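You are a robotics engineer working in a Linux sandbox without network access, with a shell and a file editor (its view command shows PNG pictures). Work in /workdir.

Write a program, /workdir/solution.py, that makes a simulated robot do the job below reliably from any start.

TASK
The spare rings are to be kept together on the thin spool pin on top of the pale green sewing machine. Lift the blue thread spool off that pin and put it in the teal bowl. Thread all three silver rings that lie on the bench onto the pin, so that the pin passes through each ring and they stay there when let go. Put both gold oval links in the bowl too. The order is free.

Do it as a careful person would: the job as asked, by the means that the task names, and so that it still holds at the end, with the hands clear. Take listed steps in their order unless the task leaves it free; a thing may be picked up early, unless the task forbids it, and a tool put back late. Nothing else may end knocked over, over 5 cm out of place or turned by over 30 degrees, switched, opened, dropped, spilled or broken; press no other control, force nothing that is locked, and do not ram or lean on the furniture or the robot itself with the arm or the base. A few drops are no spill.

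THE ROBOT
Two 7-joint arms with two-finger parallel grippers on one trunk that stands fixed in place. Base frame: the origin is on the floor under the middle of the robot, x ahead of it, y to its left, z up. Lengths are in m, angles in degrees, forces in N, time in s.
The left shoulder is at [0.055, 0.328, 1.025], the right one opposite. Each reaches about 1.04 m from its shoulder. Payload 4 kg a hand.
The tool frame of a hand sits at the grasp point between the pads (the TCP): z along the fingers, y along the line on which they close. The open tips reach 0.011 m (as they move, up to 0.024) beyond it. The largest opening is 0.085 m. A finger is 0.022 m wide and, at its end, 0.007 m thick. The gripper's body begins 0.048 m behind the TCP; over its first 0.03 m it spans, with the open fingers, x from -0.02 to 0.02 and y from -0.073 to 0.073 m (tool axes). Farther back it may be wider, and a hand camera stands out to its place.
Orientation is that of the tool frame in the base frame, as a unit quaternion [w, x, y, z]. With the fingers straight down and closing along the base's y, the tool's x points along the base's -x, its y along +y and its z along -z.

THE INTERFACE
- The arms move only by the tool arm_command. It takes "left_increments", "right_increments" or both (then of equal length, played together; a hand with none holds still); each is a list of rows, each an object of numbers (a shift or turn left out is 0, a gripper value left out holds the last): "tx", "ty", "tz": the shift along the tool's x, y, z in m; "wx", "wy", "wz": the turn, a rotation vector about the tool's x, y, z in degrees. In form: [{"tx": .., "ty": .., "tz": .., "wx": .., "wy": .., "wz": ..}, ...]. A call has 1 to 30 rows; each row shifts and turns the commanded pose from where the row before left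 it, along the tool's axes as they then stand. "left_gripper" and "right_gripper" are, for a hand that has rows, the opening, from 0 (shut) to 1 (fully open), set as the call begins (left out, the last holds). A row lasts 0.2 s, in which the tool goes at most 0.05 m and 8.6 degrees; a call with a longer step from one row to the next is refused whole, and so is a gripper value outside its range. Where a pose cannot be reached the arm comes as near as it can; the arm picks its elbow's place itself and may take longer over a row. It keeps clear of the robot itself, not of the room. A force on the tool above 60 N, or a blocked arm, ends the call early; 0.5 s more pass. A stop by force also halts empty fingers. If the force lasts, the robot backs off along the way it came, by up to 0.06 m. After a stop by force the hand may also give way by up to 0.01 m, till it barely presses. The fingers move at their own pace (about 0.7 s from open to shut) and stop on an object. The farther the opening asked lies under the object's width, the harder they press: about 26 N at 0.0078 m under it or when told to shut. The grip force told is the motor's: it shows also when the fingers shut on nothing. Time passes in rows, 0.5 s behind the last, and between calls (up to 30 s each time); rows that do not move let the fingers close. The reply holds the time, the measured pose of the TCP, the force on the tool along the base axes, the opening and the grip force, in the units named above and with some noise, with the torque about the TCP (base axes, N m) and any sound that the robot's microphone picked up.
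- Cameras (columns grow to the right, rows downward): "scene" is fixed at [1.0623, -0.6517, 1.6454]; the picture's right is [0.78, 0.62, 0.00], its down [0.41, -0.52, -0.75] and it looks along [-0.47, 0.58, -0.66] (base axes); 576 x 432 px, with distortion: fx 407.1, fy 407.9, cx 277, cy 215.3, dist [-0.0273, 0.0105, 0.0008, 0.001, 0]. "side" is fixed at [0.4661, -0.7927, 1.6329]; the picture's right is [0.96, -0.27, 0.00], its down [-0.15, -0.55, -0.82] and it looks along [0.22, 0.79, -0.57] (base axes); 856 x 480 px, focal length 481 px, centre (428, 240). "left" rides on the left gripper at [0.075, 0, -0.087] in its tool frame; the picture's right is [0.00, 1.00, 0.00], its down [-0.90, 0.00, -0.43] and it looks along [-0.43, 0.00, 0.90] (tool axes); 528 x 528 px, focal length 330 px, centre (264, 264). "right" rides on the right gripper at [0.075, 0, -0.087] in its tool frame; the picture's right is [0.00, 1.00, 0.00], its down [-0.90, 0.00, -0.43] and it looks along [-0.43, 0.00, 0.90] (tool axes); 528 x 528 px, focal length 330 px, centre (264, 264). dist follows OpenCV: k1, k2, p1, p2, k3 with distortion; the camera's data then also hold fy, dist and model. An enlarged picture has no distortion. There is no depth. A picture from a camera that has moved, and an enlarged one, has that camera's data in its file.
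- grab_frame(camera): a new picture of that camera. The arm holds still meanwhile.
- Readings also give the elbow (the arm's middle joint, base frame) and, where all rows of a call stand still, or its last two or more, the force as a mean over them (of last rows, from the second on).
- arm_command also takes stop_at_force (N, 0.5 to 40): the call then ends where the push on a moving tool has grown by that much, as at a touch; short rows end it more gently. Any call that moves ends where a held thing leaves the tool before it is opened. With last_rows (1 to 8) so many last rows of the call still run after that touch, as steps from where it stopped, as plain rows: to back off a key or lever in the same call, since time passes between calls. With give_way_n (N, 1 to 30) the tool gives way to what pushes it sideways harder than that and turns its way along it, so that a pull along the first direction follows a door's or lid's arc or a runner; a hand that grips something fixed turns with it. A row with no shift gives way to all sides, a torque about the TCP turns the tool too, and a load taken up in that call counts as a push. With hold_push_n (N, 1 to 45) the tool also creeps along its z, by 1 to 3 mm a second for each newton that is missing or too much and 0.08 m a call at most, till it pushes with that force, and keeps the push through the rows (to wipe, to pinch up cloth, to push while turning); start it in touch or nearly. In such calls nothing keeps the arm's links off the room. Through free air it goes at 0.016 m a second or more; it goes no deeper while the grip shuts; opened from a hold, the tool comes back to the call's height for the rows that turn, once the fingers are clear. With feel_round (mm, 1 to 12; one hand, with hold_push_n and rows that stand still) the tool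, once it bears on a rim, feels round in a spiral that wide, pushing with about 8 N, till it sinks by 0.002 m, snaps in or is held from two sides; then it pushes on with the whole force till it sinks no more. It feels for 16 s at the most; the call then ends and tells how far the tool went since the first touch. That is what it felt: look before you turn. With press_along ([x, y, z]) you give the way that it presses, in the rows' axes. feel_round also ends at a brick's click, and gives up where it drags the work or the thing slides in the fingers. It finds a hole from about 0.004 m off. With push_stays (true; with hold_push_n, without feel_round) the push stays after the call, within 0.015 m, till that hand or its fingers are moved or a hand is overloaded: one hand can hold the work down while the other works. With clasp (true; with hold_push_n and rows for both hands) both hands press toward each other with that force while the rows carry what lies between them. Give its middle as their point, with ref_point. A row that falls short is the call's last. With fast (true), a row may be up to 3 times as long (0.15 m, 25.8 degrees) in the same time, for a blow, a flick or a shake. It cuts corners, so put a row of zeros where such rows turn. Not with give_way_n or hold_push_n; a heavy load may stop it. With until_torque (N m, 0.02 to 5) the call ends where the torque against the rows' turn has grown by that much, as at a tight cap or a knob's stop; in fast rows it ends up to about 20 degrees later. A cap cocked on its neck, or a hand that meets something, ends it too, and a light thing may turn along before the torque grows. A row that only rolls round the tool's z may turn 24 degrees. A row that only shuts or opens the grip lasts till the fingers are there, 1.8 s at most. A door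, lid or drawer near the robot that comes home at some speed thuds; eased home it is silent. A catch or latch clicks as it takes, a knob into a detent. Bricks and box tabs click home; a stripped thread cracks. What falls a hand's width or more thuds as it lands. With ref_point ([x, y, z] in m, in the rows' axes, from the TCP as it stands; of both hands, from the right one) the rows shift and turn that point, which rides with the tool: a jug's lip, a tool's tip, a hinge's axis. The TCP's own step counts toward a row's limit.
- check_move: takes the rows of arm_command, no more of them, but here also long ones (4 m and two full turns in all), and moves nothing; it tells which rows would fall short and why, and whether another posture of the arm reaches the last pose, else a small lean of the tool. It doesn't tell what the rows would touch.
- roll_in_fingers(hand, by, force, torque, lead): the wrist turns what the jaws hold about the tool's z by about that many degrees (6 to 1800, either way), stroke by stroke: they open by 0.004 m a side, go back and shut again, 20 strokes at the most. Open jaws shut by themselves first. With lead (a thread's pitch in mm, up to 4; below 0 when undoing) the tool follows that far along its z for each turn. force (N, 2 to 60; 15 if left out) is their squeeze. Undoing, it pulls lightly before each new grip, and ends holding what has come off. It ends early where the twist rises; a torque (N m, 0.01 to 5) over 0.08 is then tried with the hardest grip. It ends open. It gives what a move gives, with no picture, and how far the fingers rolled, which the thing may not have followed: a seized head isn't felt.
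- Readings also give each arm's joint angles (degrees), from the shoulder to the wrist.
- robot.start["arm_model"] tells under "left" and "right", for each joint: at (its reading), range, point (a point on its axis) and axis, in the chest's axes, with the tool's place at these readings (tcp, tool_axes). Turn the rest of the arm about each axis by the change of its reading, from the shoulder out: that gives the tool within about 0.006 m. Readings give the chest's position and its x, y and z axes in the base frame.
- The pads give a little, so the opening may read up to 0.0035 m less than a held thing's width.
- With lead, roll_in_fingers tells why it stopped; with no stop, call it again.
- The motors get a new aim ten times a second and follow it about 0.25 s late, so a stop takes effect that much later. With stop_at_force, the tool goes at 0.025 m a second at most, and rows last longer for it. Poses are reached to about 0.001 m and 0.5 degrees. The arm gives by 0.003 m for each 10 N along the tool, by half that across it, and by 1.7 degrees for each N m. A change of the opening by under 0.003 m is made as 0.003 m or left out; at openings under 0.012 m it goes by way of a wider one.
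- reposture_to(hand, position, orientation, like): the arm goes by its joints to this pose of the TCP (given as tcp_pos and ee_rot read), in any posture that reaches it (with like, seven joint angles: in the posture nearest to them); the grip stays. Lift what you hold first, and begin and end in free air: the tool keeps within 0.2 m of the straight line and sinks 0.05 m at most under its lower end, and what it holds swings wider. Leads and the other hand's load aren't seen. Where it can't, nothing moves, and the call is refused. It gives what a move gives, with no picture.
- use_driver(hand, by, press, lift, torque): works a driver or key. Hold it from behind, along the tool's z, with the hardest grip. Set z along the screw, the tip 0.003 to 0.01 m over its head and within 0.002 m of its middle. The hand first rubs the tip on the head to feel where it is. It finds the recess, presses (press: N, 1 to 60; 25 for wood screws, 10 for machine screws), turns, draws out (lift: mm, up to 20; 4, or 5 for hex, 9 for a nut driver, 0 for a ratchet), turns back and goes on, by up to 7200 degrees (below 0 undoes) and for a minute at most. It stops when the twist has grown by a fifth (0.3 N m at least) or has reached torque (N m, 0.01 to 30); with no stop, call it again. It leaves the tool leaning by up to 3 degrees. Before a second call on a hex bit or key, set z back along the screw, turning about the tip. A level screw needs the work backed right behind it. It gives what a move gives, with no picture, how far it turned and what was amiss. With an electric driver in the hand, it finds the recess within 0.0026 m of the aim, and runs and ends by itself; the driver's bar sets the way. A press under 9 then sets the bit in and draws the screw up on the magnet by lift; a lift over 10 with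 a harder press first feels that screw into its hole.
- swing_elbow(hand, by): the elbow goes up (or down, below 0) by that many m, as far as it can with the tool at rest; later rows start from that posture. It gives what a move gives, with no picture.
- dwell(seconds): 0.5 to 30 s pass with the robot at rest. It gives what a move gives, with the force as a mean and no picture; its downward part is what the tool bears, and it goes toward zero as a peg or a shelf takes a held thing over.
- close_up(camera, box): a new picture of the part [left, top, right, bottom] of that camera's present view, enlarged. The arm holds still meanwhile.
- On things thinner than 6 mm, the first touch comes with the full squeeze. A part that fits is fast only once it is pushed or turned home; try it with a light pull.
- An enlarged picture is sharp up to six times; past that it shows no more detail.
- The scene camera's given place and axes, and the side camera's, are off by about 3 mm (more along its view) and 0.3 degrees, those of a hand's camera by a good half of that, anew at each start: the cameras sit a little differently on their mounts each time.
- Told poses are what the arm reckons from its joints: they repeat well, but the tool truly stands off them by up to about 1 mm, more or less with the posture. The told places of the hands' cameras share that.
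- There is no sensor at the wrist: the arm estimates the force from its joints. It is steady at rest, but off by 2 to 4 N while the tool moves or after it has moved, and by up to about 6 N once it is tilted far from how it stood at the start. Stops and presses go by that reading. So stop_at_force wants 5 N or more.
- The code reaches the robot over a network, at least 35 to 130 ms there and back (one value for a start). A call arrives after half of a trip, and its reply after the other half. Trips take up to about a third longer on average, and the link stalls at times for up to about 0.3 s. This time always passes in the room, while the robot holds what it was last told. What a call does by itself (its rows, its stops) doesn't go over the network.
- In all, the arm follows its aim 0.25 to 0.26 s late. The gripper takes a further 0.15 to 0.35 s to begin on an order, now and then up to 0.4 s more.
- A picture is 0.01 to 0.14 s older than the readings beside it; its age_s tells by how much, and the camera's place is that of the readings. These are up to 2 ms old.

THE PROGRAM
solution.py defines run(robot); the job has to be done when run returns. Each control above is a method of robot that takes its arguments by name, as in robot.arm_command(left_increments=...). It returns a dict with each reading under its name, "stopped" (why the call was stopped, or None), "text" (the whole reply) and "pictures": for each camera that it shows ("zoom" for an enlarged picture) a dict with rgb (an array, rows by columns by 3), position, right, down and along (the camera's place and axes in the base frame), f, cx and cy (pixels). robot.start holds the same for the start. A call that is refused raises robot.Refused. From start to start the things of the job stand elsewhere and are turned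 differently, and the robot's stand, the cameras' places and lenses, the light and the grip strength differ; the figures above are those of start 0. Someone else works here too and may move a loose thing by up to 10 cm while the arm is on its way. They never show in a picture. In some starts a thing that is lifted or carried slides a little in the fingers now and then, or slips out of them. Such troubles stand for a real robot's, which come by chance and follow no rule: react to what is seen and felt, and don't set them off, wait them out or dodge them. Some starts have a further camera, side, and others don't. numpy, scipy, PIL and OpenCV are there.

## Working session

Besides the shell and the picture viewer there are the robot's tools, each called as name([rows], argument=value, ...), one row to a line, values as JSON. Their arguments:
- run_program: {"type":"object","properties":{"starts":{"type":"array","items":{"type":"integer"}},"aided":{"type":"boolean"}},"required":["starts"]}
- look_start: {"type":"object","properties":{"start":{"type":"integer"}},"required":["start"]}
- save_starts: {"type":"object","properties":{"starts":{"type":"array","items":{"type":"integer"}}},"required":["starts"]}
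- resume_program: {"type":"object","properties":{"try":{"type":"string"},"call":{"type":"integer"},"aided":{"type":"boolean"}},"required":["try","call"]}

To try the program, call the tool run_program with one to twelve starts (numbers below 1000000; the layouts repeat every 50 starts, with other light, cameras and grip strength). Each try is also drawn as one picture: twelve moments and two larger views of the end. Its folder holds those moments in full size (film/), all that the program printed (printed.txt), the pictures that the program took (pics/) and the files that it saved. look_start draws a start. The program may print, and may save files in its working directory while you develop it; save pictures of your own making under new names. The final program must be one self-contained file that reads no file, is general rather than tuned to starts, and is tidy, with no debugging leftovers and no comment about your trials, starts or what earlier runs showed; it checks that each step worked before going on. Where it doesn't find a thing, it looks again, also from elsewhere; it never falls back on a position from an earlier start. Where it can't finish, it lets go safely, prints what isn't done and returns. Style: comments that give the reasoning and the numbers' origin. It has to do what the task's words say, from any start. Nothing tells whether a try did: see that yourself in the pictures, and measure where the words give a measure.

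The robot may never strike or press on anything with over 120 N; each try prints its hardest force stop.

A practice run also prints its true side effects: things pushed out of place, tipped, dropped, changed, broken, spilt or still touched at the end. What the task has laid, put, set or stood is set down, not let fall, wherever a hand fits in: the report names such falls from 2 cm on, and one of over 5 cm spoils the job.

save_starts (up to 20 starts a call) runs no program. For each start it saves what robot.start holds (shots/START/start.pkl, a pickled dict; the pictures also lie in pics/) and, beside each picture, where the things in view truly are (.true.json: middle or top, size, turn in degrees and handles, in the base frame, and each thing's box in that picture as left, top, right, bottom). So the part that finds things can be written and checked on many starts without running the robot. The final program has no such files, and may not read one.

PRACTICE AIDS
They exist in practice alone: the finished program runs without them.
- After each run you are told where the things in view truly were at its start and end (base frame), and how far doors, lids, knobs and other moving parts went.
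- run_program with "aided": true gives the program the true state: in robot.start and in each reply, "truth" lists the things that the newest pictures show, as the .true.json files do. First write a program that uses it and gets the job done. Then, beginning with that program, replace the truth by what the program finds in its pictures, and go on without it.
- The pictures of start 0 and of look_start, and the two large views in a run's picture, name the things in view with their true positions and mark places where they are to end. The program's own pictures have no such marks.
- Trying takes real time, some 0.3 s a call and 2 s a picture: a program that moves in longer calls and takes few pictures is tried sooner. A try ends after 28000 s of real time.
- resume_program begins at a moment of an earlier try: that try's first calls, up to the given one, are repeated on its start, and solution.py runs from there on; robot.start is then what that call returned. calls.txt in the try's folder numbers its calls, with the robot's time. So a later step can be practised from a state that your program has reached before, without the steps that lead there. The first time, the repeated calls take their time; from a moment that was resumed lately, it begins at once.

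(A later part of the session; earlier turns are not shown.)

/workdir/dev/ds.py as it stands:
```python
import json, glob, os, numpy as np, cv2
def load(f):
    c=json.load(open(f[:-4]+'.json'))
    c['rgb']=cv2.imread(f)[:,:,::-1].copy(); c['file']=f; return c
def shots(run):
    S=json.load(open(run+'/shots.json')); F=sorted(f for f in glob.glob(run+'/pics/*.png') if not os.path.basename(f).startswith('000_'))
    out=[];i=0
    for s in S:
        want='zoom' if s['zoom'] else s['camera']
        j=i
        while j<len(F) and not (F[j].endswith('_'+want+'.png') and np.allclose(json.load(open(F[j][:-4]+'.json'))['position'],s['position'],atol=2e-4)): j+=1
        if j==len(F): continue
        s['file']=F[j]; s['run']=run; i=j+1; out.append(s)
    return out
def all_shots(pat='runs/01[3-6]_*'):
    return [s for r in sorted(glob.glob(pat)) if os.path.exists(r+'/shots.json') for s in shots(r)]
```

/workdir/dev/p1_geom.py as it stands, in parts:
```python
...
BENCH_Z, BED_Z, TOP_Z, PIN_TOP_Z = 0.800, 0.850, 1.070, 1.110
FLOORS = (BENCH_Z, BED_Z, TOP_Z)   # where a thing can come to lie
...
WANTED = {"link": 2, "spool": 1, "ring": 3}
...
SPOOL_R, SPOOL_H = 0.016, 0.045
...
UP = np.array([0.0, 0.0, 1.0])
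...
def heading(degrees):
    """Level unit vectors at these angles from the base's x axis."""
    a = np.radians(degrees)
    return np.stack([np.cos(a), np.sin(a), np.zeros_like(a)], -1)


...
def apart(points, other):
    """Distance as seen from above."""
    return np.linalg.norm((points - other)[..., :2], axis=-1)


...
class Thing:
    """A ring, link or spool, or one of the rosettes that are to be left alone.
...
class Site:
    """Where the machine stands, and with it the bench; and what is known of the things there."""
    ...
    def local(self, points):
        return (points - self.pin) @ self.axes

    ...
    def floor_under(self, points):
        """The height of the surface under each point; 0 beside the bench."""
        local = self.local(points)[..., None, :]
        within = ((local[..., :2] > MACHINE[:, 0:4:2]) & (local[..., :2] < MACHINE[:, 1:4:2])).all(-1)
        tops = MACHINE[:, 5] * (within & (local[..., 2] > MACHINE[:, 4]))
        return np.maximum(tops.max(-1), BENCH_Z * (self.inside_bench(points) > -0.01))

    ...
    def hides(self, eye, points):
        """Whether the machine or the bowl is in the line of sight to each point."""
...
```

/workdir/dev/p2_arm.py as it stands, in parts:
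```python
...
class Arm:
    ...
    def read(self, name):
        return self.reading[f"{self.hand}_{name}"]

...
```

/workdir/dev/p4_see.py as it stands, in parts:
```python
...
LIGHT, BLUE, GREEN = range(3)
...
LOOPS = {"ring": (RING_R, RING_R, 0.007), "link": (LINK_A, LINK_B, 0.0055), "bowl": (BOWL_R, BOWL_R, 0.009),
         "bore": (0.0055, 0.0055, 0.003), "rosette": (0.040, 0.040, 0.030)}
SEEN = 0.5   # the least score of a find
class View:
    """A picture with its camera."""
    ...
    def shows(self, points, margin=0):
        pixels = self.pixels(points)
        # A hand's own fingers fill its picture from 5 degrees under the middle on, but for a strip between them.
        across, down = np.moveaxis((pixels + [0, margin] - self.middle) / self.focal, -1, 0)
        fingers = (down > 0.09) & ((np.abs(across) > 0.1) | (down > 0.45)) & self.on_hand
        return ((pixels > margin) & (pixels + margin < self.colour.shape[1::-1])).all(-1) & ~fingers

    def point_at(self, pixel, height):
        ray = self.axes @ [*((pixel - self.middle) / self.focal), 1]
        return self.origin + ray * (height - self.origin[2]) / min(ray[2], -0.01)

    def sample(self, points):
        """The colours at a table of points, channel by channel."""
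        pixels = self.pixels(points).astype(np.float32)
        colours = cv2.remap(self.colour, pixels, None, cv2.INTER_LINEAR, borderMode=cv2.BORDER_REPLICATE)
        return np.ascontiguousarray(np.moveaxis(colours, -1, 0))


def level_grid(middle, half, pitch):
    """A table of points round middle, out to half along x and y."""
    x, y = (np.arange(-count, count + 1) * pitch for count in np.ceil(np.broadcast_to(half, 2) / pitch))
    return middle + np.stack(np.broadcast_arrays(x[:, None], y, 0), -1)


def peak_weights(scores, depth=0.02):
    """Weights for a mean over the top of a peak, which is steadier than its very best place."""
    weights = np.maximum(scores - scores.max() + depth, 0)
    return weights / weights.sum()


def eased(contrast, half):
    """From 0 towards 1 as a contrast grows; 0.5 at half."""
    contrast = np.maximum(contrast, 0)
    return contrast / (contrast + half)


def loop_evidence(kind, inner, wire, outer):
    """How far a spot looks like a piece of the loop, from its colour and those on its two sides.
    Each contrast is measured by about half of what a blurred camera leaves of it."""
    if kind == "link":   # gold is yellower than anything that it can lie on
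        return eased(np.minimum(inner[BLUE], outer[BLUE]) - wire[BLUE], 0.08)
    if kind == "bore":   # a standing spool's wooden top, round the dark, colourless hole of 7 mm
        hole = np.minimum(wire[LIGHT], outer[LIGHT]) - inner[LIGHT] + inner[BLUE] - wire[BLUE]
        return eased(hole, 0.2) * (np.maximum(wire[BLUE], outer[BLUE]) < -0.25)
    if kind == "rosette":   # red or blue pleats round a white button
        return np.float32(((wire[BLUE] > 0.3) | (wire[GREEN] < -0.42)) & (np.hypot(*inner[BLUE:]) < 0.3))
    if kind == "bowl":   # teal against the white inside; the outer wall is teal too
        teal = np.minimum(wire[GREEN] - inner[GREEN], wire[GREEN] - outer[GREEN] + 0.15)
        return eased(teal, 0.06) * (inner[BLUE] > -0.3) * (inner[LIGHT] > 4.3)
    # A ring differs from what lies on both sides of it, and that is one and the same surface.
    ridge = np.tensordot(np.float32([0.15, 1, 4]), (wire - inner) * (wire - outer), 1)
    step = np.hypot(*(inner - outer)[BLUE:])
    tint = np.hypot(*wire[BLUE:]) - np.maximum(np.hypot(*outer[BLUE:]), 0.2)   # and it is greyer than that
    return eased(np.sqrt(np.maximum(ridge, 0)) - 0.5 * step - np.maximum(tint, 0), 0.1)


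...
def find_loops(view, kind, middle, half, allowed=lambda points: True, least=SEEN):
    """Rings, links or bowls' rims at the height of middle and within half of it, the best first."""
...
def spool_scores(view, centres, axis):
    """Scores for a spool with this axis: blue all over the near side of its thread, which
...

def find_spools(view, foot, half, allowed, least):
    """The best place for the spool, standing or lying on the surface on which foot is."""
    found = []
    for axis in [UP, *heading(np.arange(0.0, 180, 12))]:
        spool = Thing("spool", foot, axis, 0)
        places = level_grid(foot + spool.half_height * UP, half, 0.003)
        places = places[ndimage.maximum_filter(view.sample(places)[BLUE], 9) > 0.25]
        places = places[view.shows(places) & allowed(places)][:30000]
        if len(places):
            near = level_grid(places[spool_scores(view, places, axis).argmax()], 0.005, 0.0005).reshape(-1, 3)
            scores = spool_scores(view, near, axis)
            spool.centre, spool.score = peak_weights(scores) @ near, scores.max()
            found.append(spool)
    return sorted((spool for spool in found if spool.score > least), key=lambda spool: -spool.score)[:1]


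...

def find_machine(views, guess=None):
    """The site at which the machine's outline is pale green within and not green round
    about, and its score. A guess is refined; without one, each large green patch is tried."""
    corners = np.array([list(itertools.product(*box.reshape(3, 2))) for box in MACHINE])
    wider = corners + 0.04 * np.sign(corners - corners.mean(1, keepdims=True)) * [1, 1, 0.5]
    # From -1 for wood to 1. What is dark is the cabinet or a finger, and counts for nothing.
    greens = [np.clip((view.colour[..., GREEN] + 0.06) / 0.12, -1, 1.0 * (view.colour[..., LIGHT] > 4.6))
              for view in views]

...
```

View /tmp/m.png

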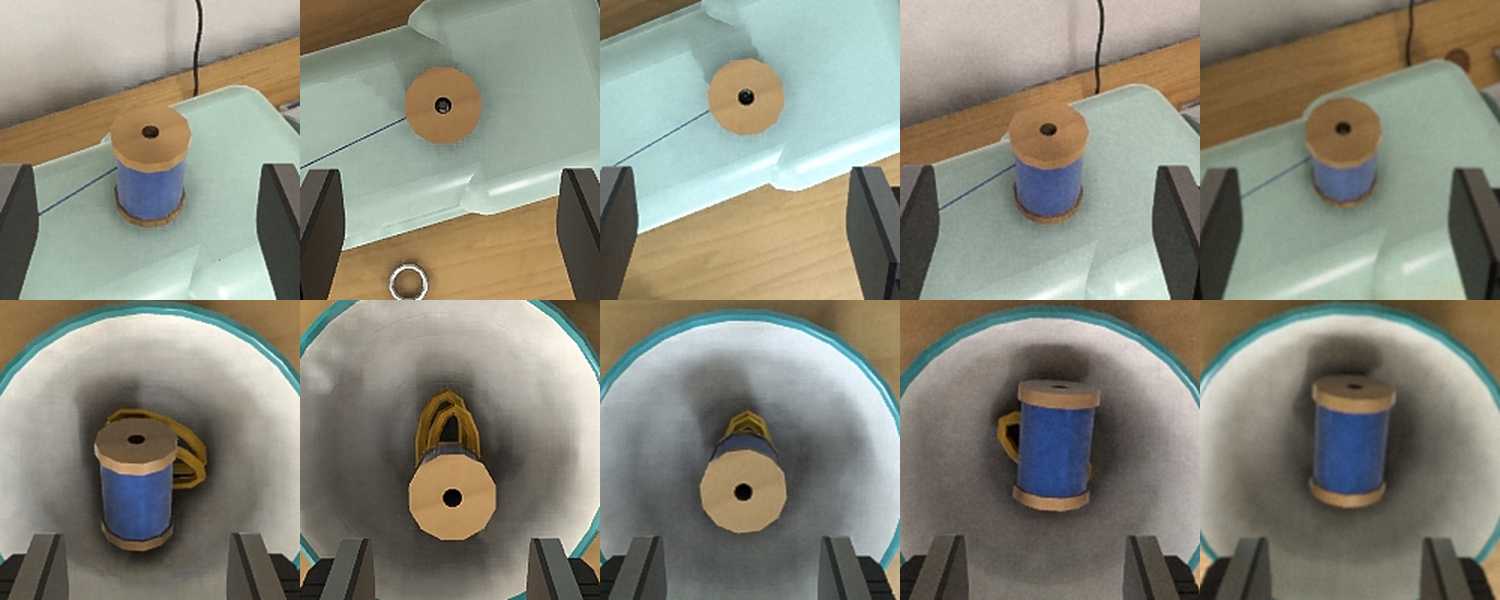

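```bash
cd /workdir; python3 - <<'E'
p='/workdir/dev/p4_see.py'; s=open(p).read()
a=s.index('def find_spools'); b=s.index('def find_machine(')
s=s[:a]+'''def find_spools(view, foot, half, allowed, least, by_bore):
    """The best place for the spool, standing or lying on the surface on which foot is. From
    straight above a standing one shows its bore and no blue; but so does a knot in the bench."""
    bores = find_loops(view, "bore", foot + SPOOL_H * UP, half, allowed, max(least, 0.6)) if by_bore else []
    found = [Thing("spool", bore.centre - SPOOL_H / 2 * UP, UP, bore.score) for bore in bores]
    for axis in [UP, *heading(np.arange(0.0, 180, 12))]:
        spool = Thing("spool", foot, axis, 0)
        places = level_grid(foot + spool.half_height * UP, half, 0.003)
        places = places[ndimage.maximum_filter(view.sample(places)[BLUE], 9) > 0.25]
        places = places[view.shows(places) & allowed(places)][:30000]
        if len(places):
            near = level_grid(places[spool_scores(view, places, axis).argmax()], 0.005, 0.0005).reshape(-1, 3)
            scores = spool_scores(view, near, axis)
            spool.centre, spool.score = peak_weights(scores) @ near, scores.max()
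            found.append(spool)
    return sorted((spool for spool in found if spool.score > least), key=lambda spool: -spool.score)[:1]


def find(view, kind, foot, half, allowed=lambda points: True, least=SEEN, upright=False):
    """Things of a kind that rest at the height of foot, within half of it."""
    if kind == "spool":
        return find_spools(view, foot, half, allowed, least, by_bore=upright or foot[2] > BENCH_Z + 0.002)
    return find_loops(view, kind, foot + Thing(kind, foot, UP).half_height * UP, half, allowed, least)


'''+s[b:]
open(p,'w').write(s)
E
cat > /tmp/t_a.py <<'E'
import numpy as np; np.set_printoptions(suppress=True,linewidth=170,precision=2)
import sys,time,collections; sys.path.insert(0,'dev')
from ds import *
for p in ('p1_geom','p4_see'): exec(open(f'dev/{p}.py').read())
A=all_shots('runs/01[34]_*')
pins={s['run']:t for s in A for t in s['truth'] if t['name']=='spool pin'}
R=collections.defaultdict(list)
for s in A:
    if s['zoom'] or s['camera']=='scene' or not s['truth']: continue
    site=Site(pins[s['run']]['top'],pins[s['run']]['yaw']+90); v=View(load(s['file']),True)
    if s['tag'] in('after bowl spool','after bowl link'):
        b=[t for t in s['truth'] if t['name']=='bowl'][0]; foot=np.array([*b['centre'][:2],BENCH_Z])
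        sp=[t for t in s['truth'] if t['name']=='thread spool' and 'centre' in t]
        f=find(v,'spool',foot+0.008*UP,0.025,least=0.0); bo=find_loops(v,'bore',foot+0.053*UP,0.025,least=0.1)
        l=find(v,'link',foot+0.005*UP,0.025,least=0.2)
        R[s['tag']].append([f[0].score if f else 0,f[0].upright if f else 0,bo[0].score if bo else 0,apart(f[0].centre,np.array(sp[0]['centre']))*1000 if f and sp else 0, l[0].score if l else 0])
    if s['tag'] in ('survey','pre spool','pre link','pre ring','after pin ring','lifted spool'):
        spots=site.spots(); spots=spots[v.shows(spots,20)&~site.hides(v.origin,spots)]
        for floor in FLOORS[1:]:
            sh=spots[np.abs(spots[:,2]-floor)<0.01]
            if not len(sh): continue
            lo,hi=sh.min(0),sh.max(0)
            for kind in WANTED:
                F=find(v,kind,np.array([*(lo+hi)[:2]/2,floor]),(hi-lo)[:2]/2+0.04,lambda p:(site.floor_under(p)==floor)&~site.hides(v.origin,p),least=0.35)
                for f in F:
                    if apart(f.centre,site.pin)>0.02: R['FP',kind,floor].append((round(float(f.score),2),s['tag'],s['file'][5:],site.local(f.centre)[:2].round(2).tolist()))
for k in R:
    print(k)
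    if k[0]=='FP': print(sorted(R[k],reverse=True)[:4])
    else: print(np.array(R[k]).T)
E
time python3 /tmp/t_a.py
```

```text
after bowl link
[[  0.     0.64   0.     0.64   0.     0.62   0.     0.     0.     0.     0.64   0.     0.63   0.     0.     0.     0.8    0.     0.64]
 [  0.     1.     0.     1.     0.     1.     0.     0.     0.     0.     1.     0.     1.     0.     0.     0.     1.     0.     1.  ]
 [  0.37   0.64   0.47   0.64   0.34   0.62   0.45   0.38   0.64   0.42   0.64   0.45   0.63   0.32   0.56   0.42   0.8    0.4    0.64]
 [  0.   393.28   0.   354.89   0.   327.     0.     0.     0.     0.   418.86   0.   392.4    0.     0.     0.   388.15   0.   420.41]
 [  0.91   0.85   0.92   0.78   0.91   0.92   0.91   0.91   0.79   0.89   0.89   0.92   0.92   0.91   0.78   0.92   0.73   0.92   0.87]]
after bowl spool
[[0.46 0.91 0.89 0.88 0.84 0.84 0.84 0.82 0.81]
 [0.   1.   1.   0.   0.   0.   0.   0.   0.  ]
 [0.45 0.91 0.89 0.36 0.29 0.31 0.33 0.38 0.26]
 [4.06 1.75 1.8  3.05 2.88 2.37 1.53 0.84 3.82]
 [0.6  0.45 0.33 0.51 0.34 0.52 0.51 0.47 0.33]]
('FP', 'spool', 1.07)
[(0.89, 'lifted spool', '014_start7/pics/083_left.png', [0.03, -0.01]), (0.88, 'lifted spool', '014_start5/pics/062_left.png', [0.02, -0.01]), (0.86, 'lifted spool', '014_start9/pics/079_left.png', [0.03, -0.02]), (0.85, 'lifted spool', '014_start4/pics/065_left.png', [0.03, -0.01])]
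('FP', 'ring', 1.07)
[(0.41, 'lifted spool', '014_start9/pics/079_left.png', [0.02, -0.01]), (0.4, 'lifted spool', '014_start6/pics/066_left.png', [0.02, -0.01]), (0.38, 'lifted spool', '014_start4/pics/065_left.png', [0.02, -0.01]), (0.37, 'lifted spool', '014_start8/pics/064_left.png', [0.02, -0.01])]
('FP', 'link', 1.07)
[(0.44, 'lifted spool', '014_start9/pics/079_left.png', [0.02, -0.0]), (0.44, 'lifted spool', '014_start6/pics/066_left.png', [0.03, -0.0]), (0.41, 'lifted spool', '014_start4/pics/065_left.png', [0.03, 0.0]), (0.4, 'lifted spool', '014_start8/pics/064_left.png', [0.02, -0.0])]
real	0m16.383s
user	0m16.443s
sys	0m0.115s
```

```bash
cd /workdir; cat > /tmp/t_b.py <<'E'
import numpy as np; np.set_printoptions(suppress=True,linewidth=170,precision=2)
import sys,time,collections; sys.path.insert(0,'dev')
from ds import *
for p in ('p1_geom','p4_see'): exec(open(f'dev/{p}.py').read())
A=all_shots('runs/01[34]_*')
pins={s['run']:t for s in A for t in s['truth'] if t['name']=='spool pin'}
R=collections.defaultdict(list)
def prof(v,b):
    out=[]
    for r in (0.002,0.0055,0.0085,0.013):
        c=v.sample((b.centre+r*heading(np.arange(0.,360,30)))[None]); out+=[np.median(c[LIGHT]),np.median(c[BLUE])]
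    return [b.score]+out
for s in A:
    if s['zoom'] or s['camera']=='scene' or not s['truth']: continue
    site=Site(pins[s['run']]['top'],pins[s['run']]['yaw']+90); v=View(load(s['file']),True)
    if s['tag'] in('after bowl spool','after bowl link'):
        b=[t for t in s['truth'] if t['name']=='bowl'][0]; foot=np.array([*b['centre'][:2],BENCH_Z])
        for bo in find_loops(v,'bore',foot+0.053*UP,0.025,least=0.3 if len(sys.argv)>1 else 0.55)[:1]: R[s['tag']].append(prof(v,bo))
    if s['tag'] in('pre spool','hover spool'):
        for bo in find_loops(v,'bore',site.pin+UP*(TOP_Z+SPOOL_H),0.025,least=0.3)[:1]: R['pin'].append(prof(v,bo))
    if s['tag'] in('survey','pre link'):
        for bo in find_loops(v,'bore',v.point_at(np.array([264,200.]),0.845),0.3,lambda p:(site.floor_under(p)==BENCH_Z)&~site.hides(v.origin,p),least=0.3 if len(sys.argv)>1 else 0.55)[:1]: R['bench'].append(prof(v,bo))
for k in R: print(k,len(R[k])); print(np.array(sorted(R[k],reverse=True)[:16 if k=='pin' else 6]))
E
python3 /tmp/t_b.py
```

```text
bench 43
[[ 0.8   3.49 -0.39  4.22 -0.77  4.18 -0.54  4.24 -0.11]
 [ 0.79  3.48 -0.35  4.16 -0.74  4.03 -0.51  4.18 -0.1 ]
 [ 0.69  3.45 -0.46  4.45 -0.47  4.45 -0.52  4.52 -0.53]
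 [ 0.69  3.55 -0.46  4.41 -0.46  4.44 -0.55  4.52 -0.54]
 [ 0.68  3.55 -0.39  4.32 -0.45  4.53 -0.5   4.61 -0.55]
 [ 0.68  4.02 -0.55  4.63 -0.98  4.64 -0.54  4.74 -0.54]]
after bowl link 9
[[ 0.8   3.66 -0.38  4.31 -1.19  4.16 -0.53  4.48 -0.19]
 [ 0.64  4.   -0.12  4.27 -0.99  4.1  -0.7   4.5  -0.09]
 [ 0.64  3.95 -0.15  4.26 -1.15  4.38 -0.7   4.56 -0.15]
 [ 0.64  3.93 -0.12  4.31 -1.15  4.27 -0.58  4.49 -0.11]
 [ 0.64  4.14 -0.06  4.26 -1.02  4.21 -0.96  4.41 -0.16]
 [ 0.64  4.   -0.16  4.21 -1.14  4.31 -0.86  4.43 -0.15]]
pin 16
[[ 0.9   3.08  0.06  4.89 -0.39  4.89 -0.4   4.88 -0.4 ]
 [ 0.86  3.48 -0.18  4.8  -0.52  4.81 -0.52  4.8  -0.52]
 [ 0.86  3.19 -0.24  5.04 -0.4   5.05 -0.4   5.05 -0.4 ]
 [ 0.84  3.67 -0.23  4.72 -0.47  4.74 -0.46  4.74 -0.47]
 [ 0.83  4.   -0.27  4.84 -0.47  4.85 -0.47  4.85 -0.46]
 [ 0.82  3.77 -0.52  4.95 -0.49  4.97 -0.49  4.99 -0.49]
 [ 0.81  3.79 -0.55  4.86 -0.52  4.88 -0.52  4.9  -0.52]
 [ 0.81  4.02 -0.45  4.99 -0.49  5.   -0.48  5.   -0.49]
 [ 0.78  3.91 -0.53  4.83 -0.49  4.86 -0.5   4.87 -0.5 ]
 [ 0.78  4.05 -0.52  4.85 -0.5   4.85 -0.5   4.85 -0.51]
 [ 0.77  3.86 -0.48  4.82 -0.56  4.81 -0.56  4.82 -0.56]
 [ 0.76  3.55 -0.61  4.62 -0.54  4.63 -0.54  4.63 -0.55]
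 [ 0.76  4.1  -0.58  4.89 -0.57  4.9  -0.57  4.9  -0.57]
 [ 0.76  3.72 -0.66  4.73 -0.55  4.74 -0.55  4.77 -0.55]
 [ 0.75  3.85 -0.64  4.83 -0.57  4.85 -0.58  4.87 -0.58]
 [ 0.74  4.06 -0.61  4.84 -0.55  4.84 -0.56  4.84 -0.56]]
after bowl spool 2
[[ 0.91  2.77 -0.06  4.98 -0.52  4.99 -0.51  4.99 -0.52]
 [ 0.89  2.79 -0.13  4.97 -0.37  4.98 -0.37  4.98 -0.37]]
```

```bash
cd /workdir; python3 - <<'E'
p='/workdir/dev/p4_see.py'; s=open(p).read()
s=s.replace('"bore": (0.0055, 0.0055, 0.003)','"bore": (0.007, 0.007, 0.005)')
s=s.replace('''    if kind == "bore":   # a standing spool's wooden top, round the dark, colourless hole of 7 mm
        hole = np.minimum(wire[LIGHT], outer[LIGHT]) - inner[LIGHT] + inner[BLUE] - wire[BLUE]
        return eased(hole, 0.2) * (np.maximum(wire[BLUE], outer[BLUE]) < -0.25)
''','''    if kind == "bore":   # a standing spool's evenly wooden top, round the dark hole of 7 mm
        hole = wire[LIGHT] - inner[LIGHT] - 2 * np.abs(wire - outer).sum(0)
        return eased(hole, 0.2) * (outer[BLUE] < -0.25)
''')
open(p,'w').write(s)
E
python3 /tmp/t_b.py 1 | cut -c1-12 | tr '\n' ' '; sed -i 's/^for k in R: print(k); print(np.array(R\[k\]).T)//' /tmp/t_a.py; cat > /tmp/t_c.py <<'E'
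exec(open('/tmp/t_b.py').read().split('def prof')[0])
for s in A:
    if s['tag'] in('pre spool','hover spool') and s['truth']:
        site=Site(pins[s['run']]['top'],pins[s['run']]['yaw']+90); v=View(load(s['file']),True)
        for bo in find_loops(v,'bore',site.pin+UP*(TOP_Z+SPOOL_H),0.025,least=0.3)[:1]: print(s['tag'][:3],round(bo.score,2),((bo.centre-site.pin)[:2]*1000).round(1),end='; ')
E
python3 /tmp/t_c.py
```

```text
bench 64 [[ 0.61  3.4  [ 0.59  3.5  [ 0.58  3.5  [ 0.57  3.5  [ 0.57  3.5  [ 0.56  3.6 pin 16 [[ 0.89  3.1  [ 0.89  3.2  [ 0.84  3.3  [ 0.84  3.7  [ 0.83  3.6  [ 0.83  3.7  [ 0.83  3.8  [ 0.82  3.8  [ 0.81  3.7  [ 0.81  3.6  [ 0.81  3.8  [ 0.81  3.8  [ 0.8   3.9  [ 0.8   3.9  [ 0.8   4.   [ 0.79  4.0 after bowl s [[ 0.92  2.7  [ 0.91  2.7  [ 0.38  3.6 pre 0.83 [0.9 1.5]; pre 0.84 [-1.2  1.4]; pre 0.89 [-0.9  1.9]; hov 0.89 [-0.5  1.6]; pre 0.8 [0.3 2.8]; hov 0.8 [-0.2  2.5]; pre 0.81 [-1.  1.]; hov 0.81 [-1.1  1.2]; pre 0.81 [-1.1 -0.8]; hov 0.8 [-1.8 -0.8]; pre 0.83 [1.8 0.4]; hov 0.82 [ 1.3 -0. ]; pre 0.81 [-0.2  0.6]; hov 0.79 [-0.7  0.4]; pre 0.84 [-2.2  1.1]; hov 0.83 [-2.9  1.1]; 
```

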